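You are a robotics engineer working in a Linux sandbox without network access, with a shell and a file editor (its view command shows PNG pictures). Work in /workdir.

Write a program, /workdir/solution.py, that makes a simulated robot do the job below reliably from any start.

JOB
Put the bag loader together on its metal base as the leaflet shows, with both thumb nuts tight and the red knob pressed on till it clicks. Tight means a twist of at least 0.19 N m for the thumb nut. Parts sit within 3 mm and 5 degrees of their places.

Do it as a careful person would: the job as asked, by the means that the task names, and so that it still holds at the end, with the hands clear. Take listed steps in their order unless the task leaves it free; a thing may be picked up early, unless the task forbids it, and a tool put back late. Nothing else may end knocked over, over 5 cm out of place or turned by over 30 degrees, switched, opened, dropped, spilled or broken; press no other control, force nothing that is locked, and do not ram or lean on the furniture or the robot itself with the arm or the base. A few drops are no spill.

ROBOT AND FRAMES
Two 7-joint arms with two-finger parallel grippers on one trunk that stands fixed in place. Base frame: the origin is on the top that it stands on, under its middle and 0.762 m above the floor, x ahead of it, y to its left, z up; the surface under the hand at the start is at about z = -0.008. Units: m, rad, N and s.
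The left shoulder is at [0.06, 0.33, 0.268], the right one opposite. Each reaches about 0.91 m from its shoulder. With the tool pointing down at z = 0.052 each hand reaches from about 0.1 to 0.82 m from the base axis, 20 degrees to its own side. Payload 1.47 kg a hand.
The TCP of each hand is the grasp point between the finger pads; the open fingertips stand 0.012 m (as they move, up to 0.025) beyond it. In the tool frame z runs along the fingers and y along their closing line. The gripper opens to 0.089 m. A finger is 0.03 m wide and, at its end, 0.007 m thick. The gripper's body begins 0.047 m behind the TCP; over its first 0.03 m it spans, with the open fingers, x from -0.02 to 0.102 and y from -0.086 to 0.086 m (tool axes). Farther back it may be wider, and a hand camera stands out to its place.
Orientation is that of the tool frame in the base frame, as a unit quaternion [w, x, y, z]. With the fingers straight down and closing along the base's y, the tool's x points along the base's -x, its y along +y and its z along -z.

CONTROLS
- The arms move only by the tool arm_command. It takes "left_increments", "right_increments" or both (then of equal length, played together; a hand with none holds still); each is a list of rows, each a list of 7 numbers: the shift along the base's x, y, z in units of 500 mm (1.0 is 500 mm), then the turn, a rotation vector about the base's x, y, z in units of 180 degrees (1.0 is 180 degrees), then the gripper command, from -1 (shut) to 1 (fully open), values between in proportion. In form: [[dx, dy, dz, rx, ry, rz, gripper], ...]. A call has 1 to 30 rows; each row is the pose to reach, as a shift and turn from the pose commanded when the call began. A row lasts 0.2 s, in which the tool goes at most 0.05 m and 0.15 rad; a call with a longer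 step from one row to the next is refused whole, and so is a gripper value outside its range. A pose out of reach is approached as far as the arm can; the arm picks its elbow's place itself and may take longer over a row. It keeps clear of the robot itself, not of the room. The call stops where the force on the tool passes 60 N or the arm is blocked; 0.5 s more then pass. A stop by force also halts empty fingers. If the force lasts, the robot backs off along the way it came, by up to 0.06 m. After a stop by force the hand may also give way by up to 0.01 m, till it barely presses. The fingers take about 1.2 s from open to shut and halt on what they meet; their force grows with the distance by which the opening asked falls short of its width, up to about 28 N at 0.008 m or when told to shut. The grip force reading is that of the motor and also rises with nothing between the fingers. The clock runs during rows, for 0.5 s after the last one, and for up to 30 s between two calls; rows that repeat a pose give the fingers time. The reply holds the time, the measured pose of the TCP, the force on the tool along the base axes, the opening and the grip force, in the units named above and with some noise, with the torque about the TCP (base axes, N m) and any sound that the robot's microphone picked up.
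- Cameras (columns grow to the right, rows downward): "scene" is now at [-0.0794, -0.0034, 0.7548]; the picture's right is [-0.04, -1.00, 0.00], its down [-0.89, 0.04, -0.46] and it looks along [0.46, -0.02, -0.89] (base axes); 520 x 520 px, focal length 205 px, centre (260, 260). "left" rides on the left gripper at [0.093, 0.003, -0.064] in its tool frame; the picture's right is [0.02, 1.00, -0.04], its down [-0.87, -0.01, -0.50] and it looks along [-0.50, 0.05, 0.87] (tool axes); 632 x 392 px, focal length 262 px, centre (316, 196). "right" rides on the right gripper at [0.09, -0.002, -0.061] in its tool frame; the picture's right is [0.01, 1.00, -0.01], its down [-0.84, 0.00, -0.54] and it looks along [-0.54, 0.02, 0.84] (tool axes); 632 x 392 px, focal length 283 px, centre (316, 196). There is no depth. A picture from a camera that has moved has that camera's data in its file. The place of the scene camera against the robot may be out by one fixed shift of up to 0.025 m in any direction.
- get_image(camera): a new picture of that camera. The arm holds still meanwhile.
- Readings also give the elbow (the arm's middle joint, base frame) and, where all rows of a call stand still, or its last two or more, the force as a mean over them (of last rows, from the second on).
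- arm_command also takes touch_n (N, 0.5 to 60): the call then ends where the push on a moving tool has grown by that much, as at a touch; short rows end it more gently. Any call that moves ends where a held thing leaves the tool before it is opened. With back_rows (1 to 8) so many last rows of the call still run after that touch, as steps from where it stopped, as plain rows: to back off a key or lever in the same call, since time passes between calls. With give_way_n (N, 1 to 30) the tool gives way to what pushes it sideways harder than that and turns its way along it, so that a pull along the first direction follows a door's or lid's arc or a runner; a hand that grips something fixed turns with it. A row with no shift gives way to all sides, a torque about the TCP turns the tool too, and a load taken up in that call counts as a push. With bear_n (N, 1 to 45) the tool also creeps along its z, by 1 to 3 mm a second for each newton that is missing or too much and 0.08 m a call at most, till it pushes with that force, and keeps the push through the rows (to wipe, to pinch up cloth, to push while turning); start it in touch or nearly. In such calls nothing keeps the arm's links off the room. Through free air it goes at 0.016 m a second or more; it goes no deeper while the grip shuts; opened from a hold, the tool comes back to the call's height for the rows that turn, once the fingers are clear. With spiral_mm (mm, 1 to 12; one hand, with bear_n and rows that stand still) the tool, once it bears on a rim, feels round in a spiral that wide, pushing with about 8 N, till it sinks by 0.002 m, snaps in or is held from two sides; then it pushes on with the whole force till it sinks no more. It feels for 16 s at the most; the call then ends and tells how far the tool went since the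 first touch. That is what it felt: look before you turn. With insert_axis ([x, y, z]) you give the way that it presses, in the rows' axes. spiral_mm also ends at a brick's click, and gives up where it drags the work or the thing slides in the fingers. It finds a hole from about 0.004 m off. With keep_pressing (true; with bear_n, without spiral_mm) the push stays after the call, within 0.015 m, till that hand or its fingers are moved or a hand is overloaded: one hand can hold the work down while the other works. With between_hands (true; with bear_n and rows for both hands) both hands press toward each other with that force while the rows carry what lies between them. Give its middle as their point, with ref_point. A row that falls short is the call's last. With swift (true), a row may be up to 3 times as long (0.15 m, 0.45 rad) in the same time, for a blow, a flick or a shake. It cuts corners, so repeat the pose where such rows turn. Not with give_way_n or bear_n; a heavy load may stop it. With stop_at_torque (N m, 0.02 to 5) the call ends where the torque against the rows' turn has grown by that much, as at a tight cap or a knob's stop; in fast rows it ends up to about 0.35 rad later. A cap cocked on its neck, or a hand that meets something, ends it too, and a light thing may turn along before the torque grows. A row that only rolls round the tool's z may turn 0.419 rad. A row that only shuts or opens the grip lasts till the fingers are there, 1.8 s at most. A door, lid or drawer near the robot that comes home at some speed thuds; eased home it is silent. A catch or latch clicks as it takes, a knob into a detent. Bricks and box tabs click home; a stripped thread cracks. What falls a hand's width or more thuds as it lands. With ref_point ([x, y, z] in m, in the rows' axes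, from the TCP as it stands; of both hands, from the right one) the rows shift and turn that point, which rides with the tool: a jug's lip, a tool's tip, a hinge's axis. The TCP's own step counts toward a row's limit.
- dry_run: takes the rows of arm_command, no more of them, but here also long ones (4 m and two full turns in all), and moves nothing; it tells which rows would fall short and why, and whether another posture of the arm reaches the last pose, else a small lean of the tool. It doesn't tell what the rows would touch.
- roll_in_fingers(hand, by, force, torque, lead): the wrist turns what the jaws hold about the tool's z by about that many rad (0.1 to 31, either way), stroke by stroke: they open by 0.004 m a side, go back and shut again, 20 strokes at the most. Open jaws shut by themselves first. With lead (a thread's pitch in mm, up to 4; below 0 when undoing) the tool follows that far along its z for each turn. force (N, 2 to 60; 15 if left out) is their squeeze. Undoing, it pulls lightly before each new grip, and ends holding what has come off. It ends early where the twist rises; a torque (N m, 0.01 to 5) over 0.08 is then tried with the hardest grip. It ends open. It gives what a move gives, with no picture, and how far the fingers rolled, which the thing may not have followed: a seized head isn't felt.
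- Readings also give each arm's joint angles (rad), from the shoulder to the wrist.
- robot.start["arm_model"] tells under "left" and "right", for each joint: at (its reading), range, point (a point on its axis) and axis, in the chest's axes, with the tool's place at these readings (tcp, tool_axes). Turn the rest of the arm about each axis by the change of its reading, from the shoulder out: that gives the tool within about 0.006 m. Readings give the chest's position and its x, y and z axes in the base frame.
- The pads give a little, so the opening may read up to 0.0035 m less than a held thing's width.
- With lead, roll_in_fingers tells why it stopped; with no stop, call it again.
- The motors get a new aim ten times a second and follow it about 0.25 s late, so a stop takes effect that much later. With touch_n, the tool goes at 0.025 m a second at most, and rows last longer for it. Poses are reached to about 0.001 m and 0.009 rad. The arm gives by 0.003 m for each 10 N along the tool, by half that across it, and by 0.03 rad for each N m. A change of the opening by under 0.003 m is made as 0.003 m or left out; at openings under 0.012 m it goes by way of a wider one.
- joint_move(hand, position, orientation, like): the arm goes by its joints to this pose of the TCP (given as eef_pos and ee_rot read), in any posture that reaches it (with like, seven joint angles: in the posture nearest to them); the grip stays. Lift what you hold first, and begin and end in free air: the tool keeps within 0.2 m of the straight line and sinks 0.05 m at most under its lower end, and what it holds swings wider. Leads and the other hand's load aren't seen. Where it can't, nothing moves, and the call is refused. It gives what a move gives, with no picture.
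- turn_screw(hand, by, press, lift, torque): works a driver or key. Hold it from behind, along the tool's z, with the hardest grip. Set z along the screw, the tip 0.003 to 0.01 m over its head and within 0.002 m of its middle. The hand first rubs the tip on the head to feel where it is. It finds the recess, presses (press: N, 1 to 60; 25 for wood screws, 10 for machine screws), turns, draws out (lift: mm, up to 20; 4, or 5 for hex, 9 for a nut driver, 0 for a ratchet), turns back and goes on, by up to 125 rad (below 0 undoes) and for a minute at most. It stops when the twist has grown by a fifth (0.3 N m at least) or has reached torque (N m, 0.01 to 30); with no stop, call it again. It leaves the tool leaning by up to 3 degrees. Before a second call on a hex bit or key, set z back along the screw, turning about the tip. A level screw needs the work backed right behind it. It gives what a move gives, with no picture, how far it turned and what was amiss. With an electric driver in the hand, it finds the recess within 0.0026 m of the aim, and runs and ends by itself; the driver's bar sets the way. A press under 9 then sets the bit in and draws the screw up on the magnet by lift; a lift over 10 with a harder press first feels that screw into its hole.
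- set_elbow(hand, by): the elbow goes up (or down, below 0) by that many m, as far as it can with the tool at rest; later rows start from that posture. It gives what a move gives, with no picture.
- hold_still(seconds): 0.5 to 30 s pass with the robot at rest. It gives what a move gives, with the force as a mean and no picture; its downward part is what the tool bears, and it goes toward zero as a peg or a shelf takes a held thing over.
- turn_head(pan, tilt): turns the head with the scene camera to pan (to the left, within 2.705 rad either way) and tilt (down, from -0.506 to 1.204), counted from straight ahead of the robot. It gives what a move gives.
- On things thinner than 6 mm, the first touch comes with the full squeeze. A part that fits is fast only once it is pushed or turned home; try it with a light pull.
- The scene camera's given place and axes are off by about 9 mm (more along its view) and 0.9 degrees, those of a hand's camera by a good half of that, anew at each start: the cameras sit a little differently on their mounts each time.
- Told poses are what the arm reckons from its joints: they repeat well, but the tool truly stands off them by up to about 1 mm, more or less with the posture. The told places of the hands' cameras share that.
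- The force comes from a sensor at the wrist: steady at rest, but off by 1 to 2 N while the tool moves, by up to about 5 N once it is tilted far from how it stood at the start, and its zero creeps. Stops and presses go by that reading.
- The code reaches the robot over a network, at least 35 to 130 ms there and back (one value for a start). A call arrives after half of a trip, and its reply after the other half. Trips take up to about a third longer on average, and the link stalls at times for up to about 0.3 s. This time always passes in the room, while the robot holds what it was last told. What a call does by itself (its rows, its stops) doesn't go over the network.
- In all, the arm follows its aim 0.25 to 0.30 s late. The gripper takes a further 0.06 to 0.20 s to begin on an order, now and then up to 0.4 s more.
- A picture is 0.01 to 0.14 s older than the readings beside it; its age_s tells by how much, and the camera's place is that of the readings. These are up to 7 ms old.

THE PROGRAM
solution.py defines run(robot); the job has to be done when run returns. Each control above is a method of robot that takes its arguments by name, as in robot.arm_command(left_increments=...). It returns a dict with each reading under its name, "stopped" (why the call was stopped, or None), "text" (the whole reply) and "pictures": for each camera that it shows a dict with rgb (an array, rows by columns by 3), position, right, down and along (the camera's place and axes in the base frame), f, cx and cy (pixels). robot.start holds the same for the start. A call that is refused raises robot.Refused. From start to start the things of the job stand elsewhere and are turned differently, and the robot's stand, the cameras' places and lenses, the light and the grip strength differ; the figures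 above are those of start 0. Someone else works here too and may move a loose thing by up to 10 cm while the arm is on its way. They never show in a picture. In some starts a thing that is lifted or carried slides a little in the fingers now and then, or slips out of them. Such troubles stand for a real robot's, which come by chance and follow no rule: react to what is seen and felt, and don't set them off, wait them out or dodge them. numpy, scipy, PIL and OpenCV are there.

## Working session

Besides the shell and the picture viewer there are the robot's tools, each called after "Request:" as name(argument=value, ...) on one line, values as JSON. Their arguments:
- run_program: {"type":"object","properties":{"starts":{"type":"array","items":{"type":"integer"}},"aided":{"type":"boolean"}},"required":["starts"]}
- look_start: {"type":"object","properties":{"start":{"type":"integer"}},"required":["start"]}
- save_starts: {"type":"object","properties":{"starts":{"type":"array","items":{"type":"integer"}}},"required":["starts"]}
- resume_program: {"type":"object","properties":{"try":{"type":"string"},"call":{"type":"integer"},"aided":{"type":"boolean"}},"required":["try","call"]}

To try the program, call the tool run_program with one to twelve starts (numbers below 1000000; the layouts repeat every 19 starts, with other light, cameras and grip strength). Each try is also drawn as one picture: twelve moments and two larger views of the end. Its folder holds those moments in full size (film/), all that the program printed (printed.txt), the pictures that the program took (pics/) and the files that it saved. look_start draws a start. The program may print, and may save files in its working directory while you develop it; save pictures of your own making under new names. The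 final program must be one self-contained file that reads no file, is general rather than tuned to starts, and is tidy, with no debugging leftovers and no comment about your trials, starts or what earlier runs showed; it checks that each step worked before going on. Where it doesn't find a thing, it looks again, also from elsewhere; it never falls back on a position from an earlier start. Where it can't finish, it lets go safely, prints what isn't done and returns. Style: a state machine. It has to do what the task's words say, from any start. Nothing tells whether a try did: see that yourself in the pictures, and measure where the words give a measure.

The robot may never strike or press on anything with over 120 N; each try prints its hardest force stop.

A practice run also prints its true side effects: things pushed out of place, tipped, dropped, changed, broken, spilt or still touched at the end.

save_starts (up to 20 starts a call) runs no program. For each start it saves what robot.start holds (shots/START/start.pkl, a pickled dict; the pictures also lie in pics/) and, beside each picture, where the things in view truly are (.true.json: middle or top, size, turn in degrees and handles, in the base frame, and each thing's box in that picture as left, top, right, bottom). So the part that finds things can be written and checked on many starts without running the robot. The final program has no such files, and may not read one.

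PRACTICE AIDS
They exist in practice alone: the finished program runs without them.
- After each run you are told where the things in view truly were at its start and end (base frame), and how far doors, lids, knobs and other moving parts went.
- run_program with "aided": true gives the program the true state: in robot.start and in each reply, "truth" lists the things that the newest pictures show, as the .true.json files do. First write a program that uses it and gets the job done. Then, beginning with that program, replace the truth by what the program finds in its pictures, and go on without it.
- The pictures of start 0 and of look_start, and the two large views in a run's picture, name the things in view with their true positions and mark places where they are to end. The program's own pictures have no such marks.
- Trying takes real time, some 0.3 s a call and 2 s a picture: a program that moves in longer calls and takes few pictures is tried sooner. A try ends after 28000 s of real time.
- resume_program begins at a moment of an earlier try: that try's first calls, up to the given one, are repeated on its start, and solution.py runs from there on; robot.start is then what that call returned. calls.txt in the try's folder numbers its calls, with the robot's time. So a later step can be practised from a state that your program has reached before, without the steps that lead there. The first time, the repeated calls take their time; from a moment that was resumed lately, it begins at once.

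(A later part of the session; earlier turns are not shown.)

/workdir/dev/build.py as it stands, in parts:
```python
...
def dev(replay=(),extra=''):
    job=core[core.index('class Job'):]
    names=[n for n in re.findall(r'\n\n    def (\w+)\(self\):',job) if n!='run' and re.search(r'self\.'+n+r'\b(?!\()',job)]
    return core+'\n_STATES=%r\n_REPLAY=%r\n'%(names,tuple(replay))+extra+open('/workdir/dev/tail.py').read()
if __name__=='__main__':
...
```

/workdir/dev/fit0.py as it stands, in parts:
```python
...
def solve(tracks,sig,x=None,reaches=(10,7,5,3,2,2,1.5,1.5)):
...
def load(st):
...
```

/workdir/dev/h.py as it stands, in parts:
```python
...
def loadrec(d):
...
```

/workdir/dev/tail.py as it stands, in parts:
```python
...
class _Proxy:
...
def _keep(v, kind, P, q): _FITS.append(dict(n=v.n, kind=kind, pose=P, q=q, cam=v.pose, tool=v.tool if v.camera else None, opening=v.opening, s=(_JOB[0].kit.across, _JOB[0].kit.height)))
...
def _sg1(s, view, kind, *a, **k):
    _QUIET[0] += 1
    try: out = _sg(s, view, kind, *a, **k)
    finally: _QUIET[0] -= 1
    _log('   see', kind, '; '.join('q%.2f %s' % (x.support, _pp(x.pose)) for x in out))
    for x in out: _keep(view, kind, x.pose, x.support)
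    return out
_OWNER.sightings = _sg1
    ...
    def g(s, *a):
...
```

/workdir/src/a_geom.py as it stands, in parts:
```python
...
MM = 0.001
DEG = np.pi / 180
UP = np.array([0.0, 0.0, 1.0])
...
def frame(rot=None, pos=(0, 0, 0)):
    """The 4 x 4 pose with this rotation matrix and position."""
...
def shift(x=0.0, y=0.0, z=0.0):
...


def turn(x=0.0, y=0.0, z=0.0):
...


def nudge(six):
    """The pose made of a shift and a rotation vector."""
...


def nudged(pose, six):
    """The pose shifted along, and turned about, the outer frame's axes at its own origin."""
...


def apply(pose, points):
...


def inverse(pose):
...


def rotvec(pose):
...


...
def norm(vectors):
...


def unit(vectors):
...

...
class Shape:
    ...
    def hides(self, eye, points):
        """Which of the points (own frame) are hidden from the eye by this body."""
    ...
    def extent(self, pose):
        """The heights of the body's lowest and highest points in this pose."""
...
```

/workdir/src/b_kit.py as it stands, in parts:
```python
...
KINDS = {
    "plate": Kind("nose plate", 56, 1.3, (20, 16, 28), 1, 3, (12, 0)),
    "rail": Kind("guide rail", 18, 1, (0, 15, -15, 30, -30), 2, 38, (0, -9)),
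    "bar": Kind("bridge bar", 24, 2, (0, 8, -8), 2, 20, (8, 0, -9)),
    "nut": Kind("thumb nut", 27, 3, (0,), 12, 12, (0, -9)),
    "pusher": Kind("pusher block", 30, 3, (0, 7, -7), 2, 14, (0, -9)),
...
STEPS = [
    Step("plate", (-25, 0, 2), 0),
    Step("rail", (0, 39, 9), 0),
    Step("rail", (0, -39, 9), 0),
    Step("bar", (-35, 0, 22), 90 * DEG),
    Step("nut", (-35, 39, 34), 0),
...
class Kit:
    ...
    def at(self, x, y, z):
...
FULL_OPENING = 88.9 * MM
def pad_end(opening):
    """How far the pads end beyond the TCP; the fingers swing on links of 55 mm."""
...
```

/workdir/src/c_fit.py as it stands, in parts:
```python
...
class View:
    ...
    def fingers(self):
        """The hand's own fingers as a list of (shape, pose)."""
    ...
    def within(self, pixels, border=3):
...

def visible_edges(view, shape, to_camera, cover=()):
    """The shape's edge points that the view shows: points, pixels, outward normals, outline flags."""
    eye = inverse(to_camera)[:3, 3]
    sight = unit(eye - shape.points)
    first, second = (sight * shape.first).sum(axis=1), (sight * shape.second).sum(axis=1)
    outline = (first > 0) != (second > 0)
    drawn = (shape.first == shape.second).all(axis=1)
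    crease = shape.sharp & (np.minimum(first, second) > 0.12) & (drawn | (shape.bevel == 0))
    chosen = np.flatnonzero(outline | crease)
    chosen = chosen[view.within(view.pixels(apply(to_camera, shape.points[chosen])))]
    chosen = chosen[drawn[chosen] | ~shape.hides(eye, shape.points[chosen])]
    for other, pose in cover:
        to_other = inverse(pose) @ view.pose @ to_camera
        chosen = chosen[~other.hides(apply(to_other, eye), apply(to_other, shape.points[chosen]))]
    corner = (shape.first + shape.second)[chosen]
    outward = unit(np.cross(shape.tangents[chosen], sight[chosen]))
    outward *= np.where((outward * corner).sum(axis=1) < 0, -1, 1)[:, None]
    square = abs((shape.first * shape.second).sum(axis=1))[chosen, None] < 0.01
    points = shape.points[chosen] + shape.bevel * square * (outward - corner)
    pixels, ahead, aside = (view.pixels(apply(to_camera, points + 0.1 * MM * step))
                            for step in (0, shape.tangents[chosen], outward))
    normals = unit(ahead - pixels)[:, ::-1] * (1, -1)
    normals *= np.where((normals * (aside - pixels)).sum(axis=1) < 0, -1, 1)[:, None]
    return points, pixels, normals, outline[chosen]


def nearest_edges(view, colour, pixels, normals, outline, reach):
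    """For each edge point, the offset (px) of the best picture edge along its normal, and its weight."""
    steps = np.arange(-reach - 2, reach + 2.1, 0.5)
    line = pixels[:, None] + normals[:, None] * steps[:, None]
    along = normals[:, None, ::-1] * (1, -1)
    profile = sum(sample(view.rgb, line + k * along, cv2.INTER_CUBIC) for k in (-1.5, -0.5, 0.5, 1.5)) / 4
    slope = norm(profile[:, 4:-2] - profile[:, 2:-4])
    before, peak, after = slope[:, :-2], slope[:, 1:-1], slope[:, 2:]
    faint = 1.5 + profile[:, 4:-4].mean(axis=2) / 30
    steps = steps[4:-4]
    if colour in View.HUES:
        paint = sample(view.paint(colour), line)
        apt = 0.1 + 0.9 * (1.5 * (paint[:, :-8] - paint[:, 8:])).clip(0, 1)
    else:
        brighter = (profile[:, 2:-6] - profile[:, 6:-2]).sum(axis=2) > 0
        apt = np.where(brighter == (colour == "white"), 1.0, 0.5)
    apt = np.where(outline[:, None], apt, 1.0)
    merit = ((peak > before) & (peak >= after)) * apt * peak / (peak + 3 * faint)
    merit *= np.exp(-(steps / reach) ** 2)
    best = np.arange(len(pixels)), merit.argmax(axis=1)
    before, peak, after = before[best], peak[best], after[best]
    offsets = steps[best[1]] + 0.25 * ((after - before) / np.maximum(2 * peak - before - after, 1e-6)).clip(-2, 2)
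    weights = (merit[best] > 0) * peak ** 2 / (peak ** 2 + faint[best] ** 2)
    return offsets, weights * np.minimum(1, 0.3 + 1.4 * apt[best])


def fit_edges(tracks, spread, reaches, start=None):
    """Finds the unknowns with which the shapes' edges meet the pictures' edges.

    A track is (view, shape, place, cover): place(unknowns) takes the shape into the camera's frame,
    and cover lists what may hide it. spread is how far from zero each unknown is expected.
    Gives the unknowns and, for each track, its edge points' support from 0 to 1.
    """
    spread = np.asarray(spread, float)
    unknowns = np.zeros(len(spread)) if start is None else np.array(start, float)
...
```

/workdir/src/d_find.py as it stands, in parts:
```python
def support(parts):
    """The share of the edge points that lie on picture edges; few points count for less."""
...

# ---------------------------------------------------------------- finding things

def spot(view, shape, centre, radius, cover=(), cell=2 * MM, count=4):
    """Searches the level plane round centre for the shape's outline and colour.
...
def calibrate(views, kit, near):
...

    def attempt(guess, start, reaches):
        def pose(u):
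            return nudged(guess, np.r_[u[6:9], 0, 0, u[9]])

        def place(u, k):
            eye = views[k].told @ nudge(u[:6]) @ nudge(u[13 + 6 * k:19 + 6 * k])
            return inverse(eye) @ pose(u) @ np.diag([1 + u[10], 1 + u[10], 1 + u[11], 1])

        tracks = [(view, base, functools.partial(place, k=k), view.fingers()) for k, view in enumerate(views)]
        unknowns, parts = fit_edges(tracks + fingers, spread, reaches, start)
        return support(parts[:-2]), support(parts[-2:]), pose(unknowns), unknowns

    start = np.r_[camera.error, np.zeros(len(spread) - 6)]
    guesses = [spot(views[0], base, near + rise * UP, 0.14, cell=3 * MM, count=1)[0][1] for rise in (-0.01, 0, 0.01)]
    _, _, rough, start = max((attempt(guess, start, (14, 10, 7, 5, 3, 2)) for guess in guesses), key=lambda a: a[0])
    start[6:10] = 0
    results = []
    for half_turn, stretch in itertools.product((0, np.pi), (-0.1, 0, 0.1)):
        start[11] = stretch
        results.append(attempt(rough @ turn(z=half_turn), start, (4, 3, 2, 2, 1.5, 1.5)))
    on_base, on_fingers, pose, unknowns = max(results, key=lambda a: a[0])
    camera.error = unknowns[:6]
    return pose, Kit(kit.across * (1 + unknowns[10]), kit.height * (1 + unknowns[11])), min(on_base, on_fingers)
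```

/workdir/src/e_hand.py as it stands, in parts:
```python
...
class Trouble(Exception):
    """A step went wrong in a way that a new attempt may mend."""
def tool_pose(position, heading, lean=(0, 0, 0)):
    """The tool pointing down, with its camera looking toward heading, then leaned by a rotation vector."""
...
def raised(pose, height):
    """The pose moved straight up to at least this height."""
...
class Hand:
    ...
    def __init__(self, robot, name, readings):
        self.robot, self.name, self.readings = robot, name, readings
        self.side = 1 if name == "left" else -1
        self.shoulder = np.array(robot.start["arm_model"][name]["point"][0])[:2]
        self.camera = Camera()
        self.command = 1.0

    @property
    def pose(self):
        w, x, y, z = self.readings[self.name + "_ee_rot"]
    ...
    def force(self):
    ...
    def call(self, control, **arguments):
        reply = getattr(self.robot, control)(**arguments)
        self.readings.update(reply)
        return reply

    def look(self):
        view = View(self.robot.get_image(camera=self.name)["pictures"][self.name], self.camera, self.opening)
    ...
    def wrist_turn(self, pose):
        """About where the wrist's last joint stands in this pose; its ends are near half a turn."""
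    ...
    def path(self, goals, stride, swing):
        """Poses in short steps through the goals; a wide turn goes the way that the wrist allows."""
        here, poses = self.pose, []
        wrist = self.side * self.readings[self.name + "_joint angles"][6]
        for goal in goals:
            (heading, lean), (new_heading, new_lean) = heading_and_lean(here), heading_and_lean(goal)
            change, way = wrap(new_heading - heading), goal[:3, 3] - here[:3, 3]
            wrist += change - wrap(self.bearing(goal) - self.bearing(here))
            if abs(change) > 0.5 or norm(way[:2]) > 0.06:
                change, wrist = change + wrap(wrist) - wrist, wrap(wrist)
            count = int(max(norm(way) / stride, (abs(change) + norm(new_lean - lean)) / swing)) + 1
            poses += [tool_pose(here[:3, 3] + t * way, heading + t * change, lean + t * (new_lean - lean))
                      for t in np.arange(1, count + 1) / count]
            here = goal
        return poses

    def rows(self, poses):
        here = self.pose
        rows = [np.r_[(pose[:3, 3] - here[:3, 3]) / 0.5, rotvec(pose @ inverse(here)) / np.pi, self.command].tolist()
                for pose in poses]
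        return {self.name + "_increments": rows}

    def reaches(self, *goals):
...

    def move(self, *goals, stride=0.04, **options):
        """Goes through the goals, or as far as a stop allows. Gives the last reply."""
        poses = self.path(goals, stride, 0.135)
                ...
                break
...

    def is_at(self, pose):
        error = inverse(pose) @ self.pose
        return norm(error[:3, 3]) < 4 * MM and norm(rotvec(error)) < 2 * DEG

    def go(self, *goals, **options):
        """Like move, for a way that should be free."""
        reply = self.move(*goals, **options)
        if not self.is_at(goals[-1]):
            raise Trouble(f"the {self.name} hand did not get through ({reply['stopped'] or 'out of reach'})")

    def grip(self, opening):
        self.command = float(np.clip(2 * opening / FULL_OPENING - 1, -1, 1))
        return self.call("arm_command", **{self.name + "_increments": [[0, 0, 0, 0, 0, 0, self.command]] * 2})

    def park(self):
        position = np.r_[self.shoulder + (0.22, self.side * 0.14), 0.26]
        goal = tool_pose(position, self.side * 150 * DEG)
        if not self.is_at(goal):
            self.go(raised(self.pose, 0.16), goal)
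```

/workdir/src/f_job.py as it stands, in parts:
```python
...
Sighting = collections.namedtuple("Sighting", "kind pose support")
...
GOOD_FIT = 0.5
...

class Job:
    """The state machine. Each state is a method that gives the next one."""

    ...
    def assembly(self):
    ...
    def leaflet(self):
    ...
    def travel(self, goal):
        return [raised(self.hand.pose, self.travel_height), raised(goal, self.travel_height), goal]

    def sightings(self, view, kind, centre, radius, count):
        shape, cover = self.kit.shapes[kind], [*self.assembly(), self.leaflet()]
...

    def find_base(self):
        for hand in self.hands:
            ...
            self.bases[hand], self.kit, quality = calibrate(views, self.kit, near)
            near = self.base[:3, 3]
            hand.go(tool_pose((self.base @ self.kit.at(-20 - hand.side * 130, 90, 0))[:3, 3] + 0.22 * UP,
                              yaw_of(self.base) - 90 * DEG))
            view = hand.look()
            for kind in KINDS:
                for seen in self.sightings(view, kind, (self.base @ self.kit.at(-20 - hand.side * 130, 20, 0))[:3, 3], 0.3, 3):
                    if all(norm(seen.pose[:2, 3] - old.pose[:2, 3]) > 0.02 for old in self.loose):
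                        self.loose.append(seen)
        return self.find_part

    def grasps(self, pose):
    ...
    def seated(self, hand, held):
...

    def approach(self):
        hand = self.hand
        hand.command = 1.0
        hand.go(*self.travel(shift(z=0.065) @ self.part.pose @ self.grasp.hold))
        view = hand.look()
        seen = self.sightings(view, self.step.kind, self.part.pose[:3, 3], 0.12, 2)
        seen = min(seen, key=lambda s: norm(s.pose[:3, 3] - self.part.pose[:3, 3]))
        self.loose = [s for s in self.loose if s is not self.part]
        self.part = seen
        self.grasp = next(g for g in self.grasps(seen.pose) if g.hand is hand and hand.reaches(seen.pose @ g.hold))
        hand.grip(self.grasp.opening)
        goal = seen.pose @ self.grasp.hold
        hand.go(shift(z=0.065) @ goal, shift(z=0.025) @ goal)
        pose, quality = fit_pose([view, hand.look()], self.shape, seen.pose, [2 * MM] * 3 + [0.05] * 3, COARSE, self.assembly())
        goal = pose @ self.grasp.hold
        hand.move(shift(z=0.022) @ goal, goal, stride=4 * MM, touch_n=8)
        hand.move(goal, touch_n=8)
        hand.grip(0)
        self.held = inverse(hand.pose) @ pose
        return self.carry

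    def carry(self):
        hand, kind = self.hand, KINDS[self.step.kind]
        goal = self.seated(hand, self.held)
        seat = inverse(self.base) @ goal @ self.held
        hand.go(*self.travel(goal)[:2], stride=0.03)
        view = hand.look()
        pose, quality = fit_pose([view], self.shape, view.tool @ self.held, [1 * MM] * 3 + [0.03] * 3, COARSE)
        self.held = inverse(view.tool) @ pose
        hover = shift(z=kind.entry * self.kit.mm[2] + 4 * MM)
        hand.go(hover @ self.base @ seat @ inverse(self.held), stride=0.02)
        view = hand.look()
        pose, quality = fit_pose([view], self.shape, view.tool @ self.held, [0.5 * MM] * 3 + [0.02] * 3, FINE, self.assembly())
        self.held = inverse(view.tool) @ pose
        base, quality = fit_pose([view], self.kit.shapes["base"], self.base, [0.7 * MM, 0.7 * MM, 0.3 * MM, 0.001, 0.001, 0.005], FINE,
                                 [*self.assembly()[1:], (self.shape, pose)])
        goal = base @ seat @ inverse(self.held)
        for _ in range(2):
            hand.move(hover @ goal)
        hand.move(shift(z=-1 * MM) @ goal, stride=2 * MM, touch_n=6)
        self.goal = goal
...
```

View /workdir/view/a.jpg

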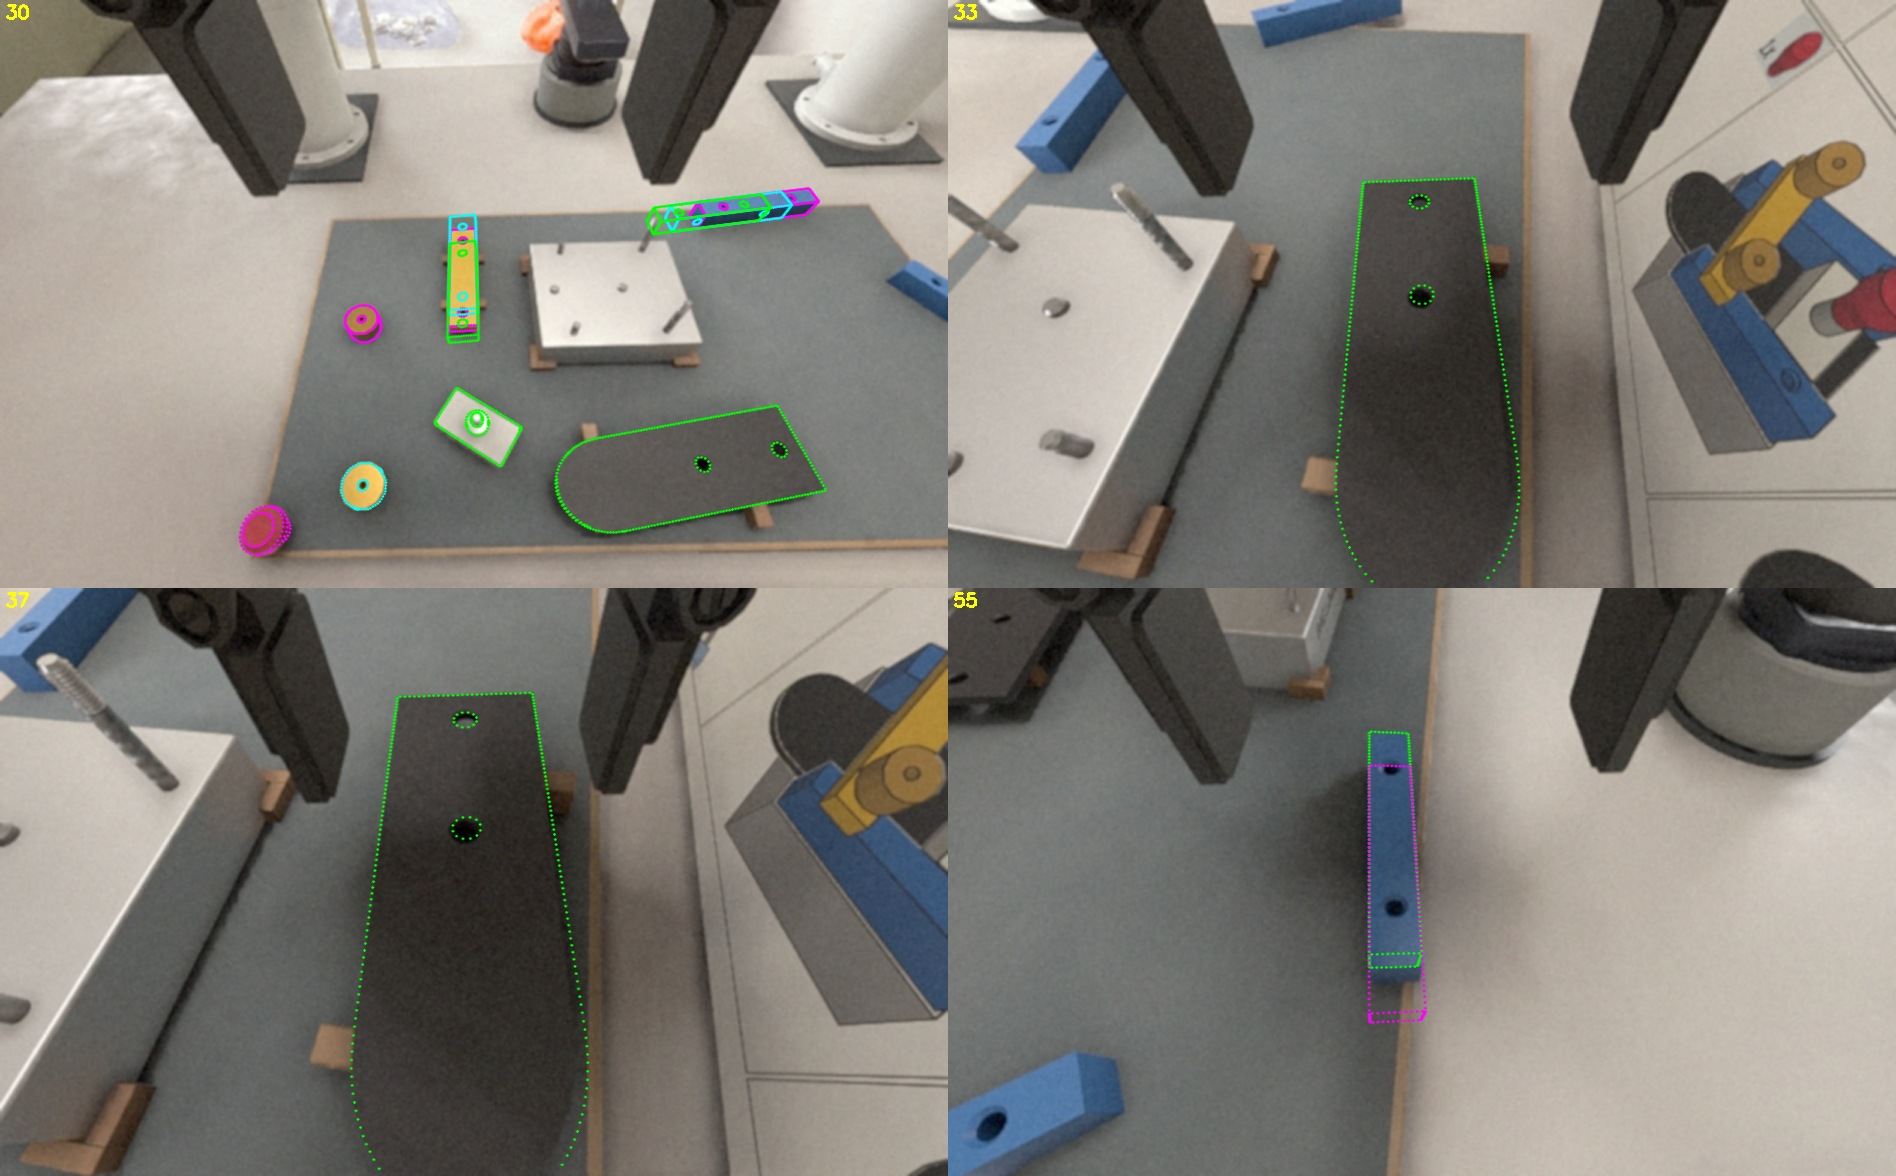

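```bash
cd /workdir && cat > dev/aim.py <<'EOF'
exec(open('/workdir/dev/h.py').read())
rec,fits=loadrec(sys.argv[1])
def P(r,h):
    w,x,y,z=r[h+'_ee_rot']; return frame(Rotation.from_quat([x,y,z,w]).as_matrix(),r[h+'_eef_pos'])
aim={h:P(rec[0][2],h) for h in('left','right')}
for n,(name,kw,r) in enumerate(rec):
    if name=='arm_command':
        h='left' if 'left_increments' in kw else 'right'
        row=np.array(kw[h+'_increments'][-1])
        aim[h]=nudged(aim[h],np.r_[row[:3]*.5,row[3:6]*np.pi]); m=P(r,h)
        print(n,h[0],np.r_[(m[:3,3]-aim[h][:3,3])*1000,rotvec(m@inverse(aim[h]))/DEG],'STOP' if r['stopped'] else '')
        if r['stopped']: aim[h]=m
EOF
python3 dev/aim.py 006_start9; python3 -c "
import pickle
r=pickle.load(open('runs/006_start9/rec.pkl','rb')); print(r[48][2]['text']); print(r[48][2].keys()); print(r[52][2]['truth'])"
```

```text
1 l [-0.4   0.5  -0.2  -0.03 -0.11 -0.02] 
2 r [ 0.2   0.1   0.1   0.   -0.   -0.09] 
4 l [ 0.3  -0.4   0.5   0.14  0.26 -0.36] 
6 l [ 0.74 -0.05 -0.1   0.09  0.16  0.08] 
8 l [ 0.44 -0.35 -0.2   0.17 -0.18 -0.15] 
10 l [ 0.17  0.2  -0.1  -0.07 -0.11 -0.02] 
12 l [ 0.52 -0.04 -0.    0.13 -0.03 -0.15] 
14 l [ 0.67  0.52 -0.32 -0.03 -0.17  0.2 ] 
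15 l [ 0.22 -0.29  0.71  0.11  0.17 -0.09] 
17 l [ 0.02  0.21  0.01 -0.02 -0.21 -0.11] 
18 r [-0.59  1.03 -0.27 -0.2  -0.    0.36] 
20 r [-0.34  0.01  0.46 -0.04  0.2   0.02] 
22 r [-0.42  0.64 -0.02 -0.08 -0.   -0.1 ] 
24 r [-0.27  0.21  0.21  0.09  0.15  0.25] 
26 r [-0.01  0.28 -0.06  0.2   0.18  0.04] 
28 r [-0.5  -0.17  0.21 -0.05 -0.11  0.12] 
29 r [ 0.13  0.26 -0.27  0.17  0.13  0.03] 
32 r [-0.59  0.47  0.15  0.01  0.09  0.2 ] 
35 r [-0.69  0.47  0.25  0.01  0.09  0.2 ] 
36 r [-0.19  0.36 -0.18  0.05 -0.07  0.08] 
38 r [-0.28  0.17 -0.24 -0.34  0.03 -0.06] 
39 r [-0.37  0.27 -0.11 -0.17  0.26 -0.21] 
40 r [ 3.03  1.37  5.89  0.21 -0.35  0.12] STOP
41 r [-0.33  0.19  0.35 -0.05 -0.13  0.02] 
42 r [ 0.44  0.55  0.39 -0.14  0.05 -0.22] 
44 r [ 0.12 -0.07  0.45 -0.13  0.18  0.  ] 
46 r [ 0.02  0.51  0.78 -0.32  0.21  0.11] 
47 r [ 0.12 -0.21  0.2   0.15 -0.25  0.13] 
48 r [-0.08  0.37  2.73 -0.04 -0.07  0.23] STOP
49 r [ 0.2   0.2   0.6   0.08 -0.08 -0.  ] 
50 r [-0.3   0.1   0.15  0.08 -0.08 -0.  ] 
51 r [-0.3   0.2  -0.05 -0.   -0.   -0.  ] 
54 r [-0.1  -0.38 -0.69 -0.15 -0.05 -0.34] 
68 r [-0.   -0.48 -0.59 -0.07 -0.13 -0.34] 
69 r [10.61  4.54 50.41  0.25 -4.57 -0.79] STOP
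time: 96.5
left_eef_pos: [0.2801, 0.4702, 0.2593]
left_ee_rot: [0.001, 0.966, -0.259, 0.003]
left_wrist_force: [0.2, -0.1, -0.1]
left_torque: [0.0, 0.03, 0.0]
left_gripper_width: 0.0887
left_grasp_force: 0.0
left_joint angles: [-2.356, 1.354, 2.374, 2.503, -0.775, 1.813, -0.18]
left_elbow: [-0.111, 0.552, 0.3679]
right_eef_pos: [0.3197, -0.0229, 0.0642]
right_ee_rot: [-0.004, 0.706, 0.708, -0.004]
right_wrist_force: [0.2, -0.2, 0.3]
right_torque: [0.01, 0.03, 0.01]
right_gripper_width: 0.0
right_grasp_force: 20.8
right_joint angles: [-0.152, 0.152, 1.0, 2.48, -0.215, 0.597, -0.55]
right_elbow: [0.1382, -0.297, 0.5529]
right joints allow a turn about the tool's z of: [3.665, -3.142]
chest position: [-0.0001, 0.0001, 0.268]
chest axes: [[1.0, 0.0, 0.0], [0.0, 1.0, 0.0], [0.0, 0.0, 1.0]]
head pan, tilt: [0.07, 1.03]
stopped in row 5 (right hand): the force on the tool changed by as much as was asked; the commanded pose now lies on the row's line, as far along as the tool got
dict_keys(['stopped', 'text', 'time', 'left_eef_pos', 'left_ee_rot', 'left_wrist_force', 'left_torque', 'left_gripper_width', 'left_grasp_force', 'left_joint angles', 'left_elbow', 'right_eef_pos', 'right_ee_rot', 'right_wrist_force', 'right_torque', 'right_gripper_width', 'right_grasp_force', 'right_joint angles', 'right_elbow', "right joints allow a turn about the tool's z of", 'chest position', 'chest axes', 'head pan, tilt', 'stopped in row 5 (right hand)', 'truth', 'pictures'])
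[{'name': 'nose plate', 'centre': [0.457, -0.003, 0.019], 'size': [0.17, 0.056, 0.004], 'yaw': 99.0, 'tilt': 0, 'foot_top_z': [0.017, 0.021]}, {'name': 'guide rail', 'centre': [0.347, 0.271, 0.014], 'size': [0.116, 0.018, 0.019], 'yaw': 33.0, 'tilt': 0, 'foot_top_z': [0.004, 0.023]}, {'name': 'guide rail', 'centre': [0.218, 0.142, 0.014], 'size': [0.116, 0.018, 0.019], 'yaw': 97.0, 'tilt': 0, 'foot_top_z': [0.004, 0.023]}, {'name': 'bridge bar', 'centre': [0.293, -0.148, 0.017], 'size': [0.024, 0.104, 0.009], 'yaw': -90.0, 'tilt': 0, 'foot_top_z': [0.013, 0.021]}, {'name': 'pusher block', 'centre': [0.426, -0.139, 0.022], 'size': [0.03, 0.056, 0.035], 'yaw': 147.0, 'tilt': 0, 'foot_top_z': [0.004, 0.039]}, {'name': 'thumb nut', 'centre': [0.463, -0.215, 0.013], 'size': [0.028, 0.028, 0.017], 'yaw': -44.0, 'tilt': 0, 'foot_top_z': [0.004, 0.021]}, {'name': 'thumb nut', 'centre': [0.337, -0.233, 0.013], 'size': [0.028, 0.028, 0.017], 'yaw': 49.0, 'tilt': 0, 'foot_top_z': [0.004, 0.021]}, {'name': 'pusher knob', 'centre': [0.488, -0.273, 0.018], 'size': [0.026, 0.026, 0.028], 'yaw': 141.0, 'tilt': 0, 'foot_top_z': [0.004, 0.032]}, {'name': 'loader base', 'centre': [0.324, -0.028, 0.04], 'size': [0.12, 0.1, 0.073], 'yaw': -90.0, 'tilt': 0, 'foot_top_z': [0.004, 0.077]}, {'name': 'bag loader kitting board', 'centre': [0.354, -0.008, 0.006], 'size': [0.561, 0.301, 0.023], 'yaw': -90.0, 'tilt': 0, 'foot_top_z': [-0.006, 0.017]}, {'name': 'bag loader leaflet', 'centre': [0.64, 0.017, 0.135], 'size': [0.433, 0.199, 0.282], 'yaw': -92.0, 'tilt': 0, 'foot_top_z': [-0.006, 0.276]}]
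```

```bash
cd /workdir && ls src dev runs && python3 - <<'EOF'
import re
s=open('src/c_fit.py').read()
old=s[s.index('def visible_edges'):s.index('def nearest_edges')]
new='''def visible_edges(view, shape, to_camera, cover=()):
    """The shape's edge points that the view shows, with their pixels, outward normals and groups.

    The outline is grouped by the side that it faces; the rims of holes and the creases are groups too.
    """
    eye = inverse(to_camera)[:3, 3]
    sight = unit(eye - shape.points)
    first, second = (sight * shape.first).sum(axis=1), (sight * shape.second).sum(axis=1)
    outline = (first > 0) != (second > 0)
    hole = (shape.first == shape.second).all(axis=1)
    crease = shape.sharp & (np.minimum(first, second) > 0.15) & (hole | (shape.bevel == 0))
    chosen = np.flatnonzero(outline | crease)
    chosen = chosen[view.within(view.pixels(apply(to_camera, shape.points[chosen])))]
    chosen = chosen[~shape.hides(eye, (shape.points + 2 * MM * hole[:, None] * shape.first)[chosen])]
    for other, pose in cover:
        to_other = inverse(pose) @ view.pose @ to_camera
        chosen = chosen[~other.hides(apply(to_other, eye), apply(to_other, shape.points[chosen]))]
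    corner = (shape.first + shape.second)[chosen]
    outward = unit(np.cross(shape.tangents[chosen], sight[chosen]))
    outward *= np.where((outward * corner).sum(axis=1) < 0, -1, 1)[:, None]
    square = abs((shape.first * shape.second).sum(axis=1))[chosen, None] < 0.01
    points = shape.points[chosen] + shape.bevel * square * (outward - corner)
    pixels, ahead, aside = (view.pixels(apply(to_camera, points + 0.1 * MM * step))
                            for step in (0, shape.tangents[chosen], outward))
    normals = unit(ahead - pixels)[:, ::-1] * (1, -1)
    normals *= np.where((normals * (aside - pixels)).sum(axis=1) < 0, -1, 1)[:, None]
    sides = np.round(np.arctan2(*normals.T) * SIDES / (2 * np.pi)).astype(int) % SIDES
    return points, pixels, normals, np.select([outline[chosen], hole[chosen]], [sides, HOLES], CREASES)


'''
s=s.replace(old,'SIDES, HOLES, CREASES = 6, 6, 7\n\n\n'+new)
old=s[s.index('def fit_edges'):]
new='''def support(agreement, groups):
    """How well edge points lie on picture edges, from 0 to 1. A short side counts like a long one."""
    counts = np.bincount(groups, minlength=CREASES + 1)
    means = np.bincount(groups, agreement, CREASES + 1) / np.maximum(counts, 1)
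    weights = counts / (counts + 3) * ([1] * SIDES + [2, 0.5])
    return (means @ weights + 0.1) / (weights.sum() + 0.4)


def fit_edges(tracks, spread, reach, start=None):
    """Finds the unknowns with which the shapes' edges meet the pictures' edges, from up to reach px off.

    A track is (view, shape, place, cover): place(unknowns) takes the shape into the camera's frame,
    and cover lists what may hide it. spread is how far from zero each unknown is expected.
    Gives the unknowns and each track's support.
    """
    spread = np.asarray(spread, float)
    unknowns = np.zeros(len(spread)) if start is None else np.array(start, float)
    probes = 1e-6 * np.eye(len(spread))
    involved = [[k for k, probe in enumerate(probes) if (place(unknowns + probe) != place(unknowns)).any()]
                for _, _, place, _ in tracks]
    for reach in [*np.geomspace(reach, 1.5, 2 + int(2.5 * np.log(reach / 1.5))), 1.5]:
        blocks, groups = [], []
        for (view, shape, place, cover), columns in zip(tracks, involved):
            points, pixels, normals, group = visible_edges(view, shape, place(unknowns), cover)
            block = np.zeros((len(points), len(spread) + 2))
            if len(points):
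                block[:, -2], block[:, -1] = nearest_edges(view, shape.colour, pixels, normals, group < SIDES, reach)
            for k in columns:
                moved = view.pixels(apply(place(unknowns + probes[k]), points))
                block[:, k] = ((moved - pixels) * normals).sum(axis=1) * 1e6
            blocks.append(block)
            groups.append(group)
        stack = np.vstack(blocks)
        jacobian, offsets, weights = stack[:, :-2], stack[:, -2], stack[:, -1]
        step = np.zeros(len(spread))
        for slack in max(0.3, 0.2 * reach) * np.array([2.5, 1.5, 1, 1, 1]):
            trust = weights / (slack ** 2 + (jacobian @ step - offsets) ** 2) / 6
            step = np.linalg.solve((jacobian.T * trust) @ jacobian + np.diag(spread ** -2),
                                   jacobian.T @ (trust * offsets) - unknowns / spread ** 2)
        unknowns = unknowns + step
    agreements = [block[:, -1] * np.exp(-(block[:, :-2] @ step - block[:, -2]) ** 2) for block in blocks]
    return unknowns, list(map(support, agreements, groups))


def fit_pose(views, shape, pose, spread, error, cover=(), axes=np.eye(4)):
    """Refines a pose that may be off by error (m). Gives the pose and its mean support in the views.

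    spread is how far it is expected to shift along (mm) and to turn about (degrees) each of the axes.
    """
    pivot = frame(axes[:3, :3], pose[:3, 3])
    rest = inverse(pivot) @ pose
    tracks = [(view, shape, lambda six, start=inverse(view.pose) @ pivot: start @ nudge(six) @ rest,
               [*cover, *view.fingers()]) for view in views]
    reach = max(2, *(error * view.focal / norm(view.pose[:3, 3] - pose[:3, 3]) for view in views))
    six, supports = fit_edges(tracks, np.multiply(spread, [MM] * 3 + [DEG] * 3), reach)
    return pivot @ nudge(six) @ rest, np.mean(supports)
'''
s=s.replace(old,new)
s=s.replace("steps = np.arange(-reach - 2, reach + 2.1, 0.5)","steps = np.arange(-round(2 * reach) - 4, round(2 * reach) + 5) / 2")
open('src/c_fit.py','w').write(s)

s=open('src/d_find.py').read()
s='\n\n'+s[s.index('# ---------------------------------------------------------------- finding things'):]
s=s.replace("def attempt(guess, start, reaches):","def attempt(guess, start, reach):")
s=s.replace("""        unknowns, parts = fit_edges(tracks + fingers, spread, reaches, start)
        return support(parts[:-2]), support(parts[-2:]), pose(unknowns), unknowns""","""        unknowns, supports = fit_edges(tracks + fingers, spread, reach, start)
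        return np.mean(supports[:-2]), np.mean(supports[-2:]), pose(unknowns), unknowns""")
s=s.replace("(14, 10, 7, 5, 3, 2))","14)").replace("(4, 3, 2, 2, 1.5, 1.5)))","5))")
open('src/d_find.py','w').write(s)
EOF
cat dev/t9.py dev/t8.py | head -50
```

```text
dev:
aim.py
ba.py
build.py
cal.pkl
cal2.pkl
fit0.py
geom_old.py
h.py
lib0.py
mont.py
show.py
t1.py
t10.py
t2.py
t3.py
t4.py
t5.py
t6.py
t7.py
t8.py
t9.py
tail.py
tile.py

runs:
002_start1
003_start0
004_start0
004_start12
004_start9
005_start17
006_start9

src:
a_geom.py
b_kit.py
c_fit.py
d_find.py
e_hand.py
f_job.py
exec(open('/workdir/dev/h.py').read())
res=pickle.load(open('dev/cal2.pkl','rb')); ims=[]
for st,tag,k,z,xr,yr in ((0,'nose plate',0,-18,(-90,70),(80,190)),(12,'nose plate',1,-18,(-90,70),(80,190)),(0,'bridge bar',0,-22,(20,180),(-70,40)),(9,'bridge bar',0,-22,(20,180),(-70,40))):
    vs,T=load4(st); r=res[st,'right']; v=[v for v in vs if v.tag==tag][k]; v.camera.error=r['x'][:6]; ppm=4
    X,Y=np.meshgrid(np.arange(*xr,1/ppm),np.arange(yr[1],yr[0],-1/ppm))
    P=np.stack([X,Y,0*X+z],-1)*MM*[r['s'],r['s'],r['sz']]
    im=(255*(sample(v.rgb,v.pixels(apply(inverse(v.pose)@r['pose'],P)))/255)**.7).astype(np.uint8)[...,::-1].copy()
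    for gx in range(-200,200,10):
        for gy in range(-200,200,10): cv2.circle(im,(int((gx-xr[0])*ppm),int((yr[1]-gy)*ppm)),3 if gx%50==0 and gy%50==0 else 1,(0,255,0),-1)
    ims.append(im)
sheet(ims,2)
exec(open('/workdir/dev/h.py').read())
import copy
res=pickle.load(open('dev/cal.pkl','rb')); out={}
w=FULL_OPENING/2/MM
def lines(a,b): return Shape([],[(np.array(a)*(1,s,1)*MM,np.array(b)*(1,s,1)*MM,np.array([1.,0,0])) for s in(1,-1)],'black',spacing=1*MM)
FL=[(lines((-15,w,-20),(-15,w,8)),0),(lines((-12,w,11),(11,w,11)),2),(lines((16,w+2,9.7),(16,w+5.5,9.7)),2)]
D=[(Shape([],[(np.array((16,s*(w+6.4),-3))*MM,np.array((16,s*(w+6.4),8))*MM,np.array([1.,0,0]))],'black',spacing=MM),s) for s in(1,-1)]
for bev in (0.6,1.0,1.4):
  for st in (0,9,12):
    vs,T=load4(st)
    for h in('right','left'):
        r=res[st,h]; kit=Kit(r['s'],r['sz']); sh=kit.shapes['base']; sh.bevel=bev*MM
        cv=[v for v in vs if v.h==h and v.tag=='cal']; cv=[cv[i] for i in(0,5,7,8,9,10,11,12,13,14,15)]; n=len(cv); cam=cv[0].camera; cam.error=r['x'][:6]
        mean=copy.copy(cv[0]); mean.rgb=np.mean([v.rgb for v in cv],0)
        pose=lambda x:nudged(r['pose'],np.r_[x[6:9],0,0,x[9]])
        tr=[(v,sh,(lambda x,v=v,i=i:inverse(v.told@nudge(x[:6])@nudge(x[16+6*i:22+6*i]))@pose(x)@np.diag([1+x[10],1+x[10],1+x[11],1])),v.fingers()) for i,v in enumerate(cv)]
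        tr+=[(mean,s,(lambda x,k=k,a=a:inverse(cam.mount@nudge(x[:6]))@frame(pos=np.eye(3)[a]*x[12+k])),[]) for k,(s,a) in enumerate(FL)]
        tr+=[(mean,s,(lambda x,sg=sg:inverse(cam.mount@nudge(x[:6]))@shift(y=sg*x[15])),[]) for s,sg in D]
        x0=np.zeros(16+6*n); x0[:6]=r['x'][:6]
        x,q=fit_edges(tr,[.01]*10+[.03,.03]+[.002]*4+([.0004]*3+[.0012]*3)*n,(4,3,2,2,1.5,1.5),x0)
        print(bev,st,h[0],x[:10]*1000,'s%',x[10:12]*100,'fing',x[12:16]*1000,np.concatenate(q[:n]).mean().round(3),np.concatenate(q[n:]).mean().round(2))
        if bev==1: out[st,h]=dict(x=x,pose=pose(x),s=r['s'],sz=r['sz'])
pickle.dump(out,open('dev/cal2.pkl','wb'))
```

```bash
cd /workdir && python3 - <<'EOF'
s=open('src/e_hand.py').read()
s=s.replace("""        self.command = 1.0

    @property
    def pose""","""        self.aim = self.pose
        self.command = 1.0

    @property
    def pose""")
s=s.replace("""        self.readings.update(reply)
        return reply
""","""        self.readings.update(reply)
        self.aim = self.pose
        return reply
""")
s=s.replace("here, poses = self.pose, []","here, poses = self.aim, []").replace("        here = self.pose\n        rows","        here = self.aim\n        rows")
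s=s[:s.index("    def move(")]+'''    def is_at(self, pose):
        error = inverse(pose) @ self.pose
        return norm(error[:3, 3]) < 4 * MM and norm(rotvec(error)) < 2 * DEG

    def play(self, poses, **options):
        """Plays the poses as the rows of one call, and keeps track of the pose then commanded."""
        reply = self.call("arm_command", **self.rows(poses), **options)
        if not reply["stopped"] and "bear_n" not in options and self.is_at(poses[-1]):
            self.aim = poses[-1]
        return reply

    def go(self, *goals, stride=0.035):
        """Goes through the goals by a way that should be free."""
        poses = self.path(goals, stride, 0.135)
        for first in range(0, len(poses), 22):
            batch = poses[first:first + 22]
            reply = self.play(batch + batch[-1:])
            if not self.is_at(batch[-1]):
                raise Trouble(f"the {self.name} hand did not get through: {reply['stopped'] or 'out of reach'}")

    def feel(self, goal, force, stride=3 * MM):
        """Goes slowly and straight toward the goal till it meets this force. Gives the distance left."""
        poses = self.path([goal], max(stride, norm((goal - self.aim)[:3, 3]) / 28), 0.1)
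        way = unit((goal - self.aim)[:3, 3])
        reply = self.play(poses + poses[-1:], touch_n=force)
        left = (goal - self.pose)[:3, 3] @ way
        if "row's line" in (reply["stopped"] or ""):
            self.aim = shift(*-left * way) @ goal
        return left

    def grip(self, opening):
        self.command = float(np.clip(2 * opening / FULL_OPENING - 1, -1, 1))
        return self.play([self.aim] * 2)

    def park(self):
        position = np.r_[self.shoulder + (0.22, self.side * 0.14), 0.26]
        goal = tool_pose(position, self.side * 150 * DEG)
        if not self.is_at(goal):
            self.go(raised(self.aim, 0.16), goal)
'''
s=s.replace("rotvec(pose @ inverse(here)) / np.pi, self.command].tolist()","rotvec(pose @ inverse(here)) / np.pi, self.command]")
s=s.replace('return {self.name + "_increments": rows}','return {self.name + "_increments": np.round(rows, 7).tolist()}')
open('src/e_hand.py','w').write(s)

s=open('src/f_job.py').read()
s=s[:s.index("FINE = ")]+'''LYING = (10, 10, 0.3, 0.15, 0.15, 15)
FREE = (10, 10, 8, 12, 12, 15)
IN_HAND = (3, 0.3, 1.5, 0.3, 3, 0.3)
STEADY = (0.7, 0.7, 0.3, 0.06, 0.06, 0.3)


'''+s[s.index("class Job"):]
a=s.index("    def sightings"); b=s.index("    def find_base")
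s=s[:a]+'''    def sightings(self, views, kind, centre, radius, count):
        shape, cover = self.kit.shapes[kind], [*self.assembly(), self.leaflet()]
        floors = [(self.base @ self.kit.at(0, 0, rest - 30))[2, 3] for rest in KINDS[kind].rests]
        level = floors[0] - shape.extent(np.eye(4))[0] + shape.pieces[0][:, 2].max() / 2
        eye, found = views[-1].pose[:3, 3], []
        for score, match in spot(views[-1], shape, np.r_[centre[:2], level], radius, cover, count=count):
            if score < 0.2:
                break
            fits = []
            for floor in floors:
                guess = match.copy()
                guess[:3, 3] = eye + (match[:3, 3] - eye) * (eye[2] - level + floors[0] - floor) / (eye[2] - level)
                guess[2, 3] = floor - shape.extent(np.eye(4))[0]
                fits.append(Sighting(kind, *fit_pose(views, shape, guess, LYING, 15 * MM, cover)))
            best = max(fits, key=lambda fit: fit.support)
            free = Sighting(kind, *fit_pose(views, shape, best.pose, FREE, 8 * MM, cover))
            found.append(free if free.support > best.support + 0.08 else best)
        return sorted((fit for fit in found if fit.support > GOOD_FIT), key=lambda fit: -fit.support)

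'''+s[b:]
s=s.replace("self.sightings(view, kind,","self.sightings([view], kind,")
s=s.replace("""            near = self.base[:3, 3]
""","""            near = self.base[:3, 3]
            hand.grip(0)
            top = tool_pose((self.base @ self.kit.at(17, 0, 0))[:3, 3] + (pad_end(0) + 1.4 * MM) * UP, hand.side * 100 * DEG)
            hand.go(shift(z=0.06) @ top, shift(z=0.012) @ top, stride=0.01)
            print("TOUCH %.2f base %.1f" % ((hand.feel(shift(z=-6 * MM) @ top, 3, 1.5 * MM) - 6 * MM) / MM, near[2] / MM), hand.force[2])
            hand.go(shift(z=0.09) @ top)
            hand.command = 1.0
""")
s=s.replace("raised(self.hand.pose","raised(self.hand.aim")
s=s[:s.index("    def approach")]+'''    def approach(self):
        hand = self.hand
        hand.command = 1.0
        hover = shift(z=0.075) @ self.part.pose @ self.grasp.hold
        hand.go(*self.travel(hover @ turn(z=np.sign(hand.wrist_turn(hover)) * 60 * DEG)))
        views = [hand.look()]
        hand.go(hover)
        views.append(hand.look())
        seen = self.sightings(views, self.step.kind, self.part.pose[:3, 3], 0.12, 2)
        seen = min(seen, key=lambda s: norm(s.pose[:3, 3] - self.part.pose[:3, 3]))
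        self.loose = [s for s in self.loose if s is not self.part]
        self.part = seen
        self.grasp = next(g for g in self.grasps(seen.pose) if g.hand is hand and hand.reaches(seen.pose @ g.hold))
        hand.grip(self.grasp.opening)
        goal = seen.pose @ self.grasp.hold
        hand.go(shift(z=0.075) @ goal, shift(z=0.025) @ goal, stride=0.015)
        pose, quality = fit_pose([*views, hand.look()], self.shape, seen.pose, LYING, 2 * MM, self.assembly())
        goal = pose @ self.grasp.hold
        hand.feel(goal, 8)
        hand.grip(0)
        self.held = inverse(hand.pose) @ pose
        self.held[1, 3] = 0
        assert hand.opening > 0.01
        return self.carry

    def carry(self):
        hand, kind = self.hand, KINDS[self.step.kind]
        goal = self.seated(hand, self.held)
        seat = self.kit.seat(self.step)
        seat = inverse(self.base) @ goal @ self.held
        hand.go(*self.travel(goal)[:2], stride=0.03)
        view = hand.look()
        pose, quality = fit_pose([view], self.shape, view.tool @ self.held, IN_HAND, 4 * MM, axes=view.tool)
        self.held = inverse(view.tool) @ pose
        hover = shift(z=kind.entry * self.kit.mm[2] + 4 * MM)
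        hand.go(hover @ self.base @ seat @ inverse(self.held), stride=0.01)
        view = hand.look()
        pose, quality = fit_pose([view], self.shape, view.tool @ self.held, IN_HAND, 2 * MM, self.assembly(), view.tool)
        self.held = inverse(view.tool) @ pose
        base, quality = fit_pose([view], self.kit.shapes["base"], self.base, STEADY, 2 * MM,
                                 [*self.assembly()[1:], (self.shape, pose)])
        goal = base @ seat @ inverse(self.held)
        hand.go(hover @ goal)
        print(self.step.kind, "left %.1f" % (hand.feel(shift(z=-2 * MM) @ goal, 6, 2 * MM) / MM - 2))
        self.goal = goal
        return {"nut": self.screw, "knob": self.press}.get(self.step.kind, self.release)

    def screw(self):
        hand = self.hand
        hand.look()
        for _ in range(6):
            reply = hand.call("roll_in_fingers", hand=hand.name, by=12.0, lead=1.0, torque=0.3)
            hand.look()
            if reply["stopped"]:
                break
        return self.release

    def press(self):
        self.hand.feel(shift(z=-12 * MM) @ self.goal, 40, 1 * MM)
        return self.release

    def release(self):
        hand = self.hand
        hand.grip(hand.opening + 9 * MM)
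        hand.go(raised(hand.aim, self.travel_height - 0.02), stride=0.02)
        hand.grip(FULL_OPENING)
        fit_pose([hand.look()], self.shape, self.base @ self.kit.seat(self.step), FREE, 3 * MM, self.assembly())
        self.done.append(self.step)
        return self.find_part if len(self.done) < len(STEPS) else None


def run(robot):
    Job(robot).run()
'''
open('src/f_job.py','w').write(s)
s=open('dev/tail.py').read()
s=s.replace("for x in out: _keep(view, kind, x.pose, x.support)","for x in out:\n        for v in view: _keep(v, kind, x.pose, x.support)")
open('dev/tail.py','w').write(s)
EOF
python3 dev/build.py
```

```text
(no output)
```

Request:
run_program(starts=[9], aided=true)

```text
start 9: the program ran to its end; ended at 140 s after 71 calls; force stops 0; side effects: none; picture: runs/007_start9/film.png
truly, at the start (base frame, m): nose plate middle [0.458, -0.003, 0.019], turned 98.0 degrees; guide rail middle [0.347, 0.271, 0.014], turned 33.0 degrees; guide rail middle [0.218, 0.142, 0.014], turned 97.0 degrees; bridge bar middle [0.293, -0.148, 0.017], turned -90.0 degrees; pusher block middle [0.426, -0.139, 0.022], turned 147.0 degrees; thumb nut middle [0.463, -0.215, 0.013], turned -44.0 degrees; thumb nut middle [0.337, -0.233, 0.013], turned 49.0 degrees; pusher knob middle [0.488, -0.273, 0.018], turned 141.0 degrees; loader base middle [0.324, -0.028, 0.04], turned -90.0 degrees; bag loader kitting board middle [0.354, -0.008, 0.006], turned -90.0 degrees; bag loader leaflet middle [0.64, 0.017, 0.135], turned -92.0 degrees
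truly, at the end (base frame, m): nose plate middle [0.324, -0.003, 0.038], turned -90.0 degrees; guide rail middle [0.35, 0.209, 0.014], turned 7.0 degrees; guide rail middle [0.218, 0.142, 0.014], turned 97.0 degrees; bridge bar middle [0.293, -0.148, 0.017], turned -90.0 degrees; pusher block middle [0.426, -0.139, 0.022], turned 147.0 degrees; thumb nut middle [0.463, -0.215, 0.013], turned -44.0 degrees; thumb nut middle [0.337, -0.233, 0.013], turned 49.0 degrees; pusher knob middle [0.488, -0.273, 0.018], turned 141.0 degrees; bag loader kitting board middle [0.354, -0.008, 0.006], turned -90.0 degrees; loader base middle [0.324, -0.028, 0.04], turned -90.0 degrees; bag loader leaflet middle [0.64, 0.017, 0.135], turned -92.0 degrees
TOUCH 0.87 base 34.6 2.7
TOUCH 1.25 base 34.1 2.9
plate left 1.9
CRASH ^
  File "solution.py", line 692, in go
    raise Trouble(f"the {self.name} hand did not get through: {reply['stopped'] or 'out of reach'}")
<run_path>.Trouble: the left hand did not get through: stopped in row 10 (left hand): the held thing left the tool; the commanded pose is now the measured one
```

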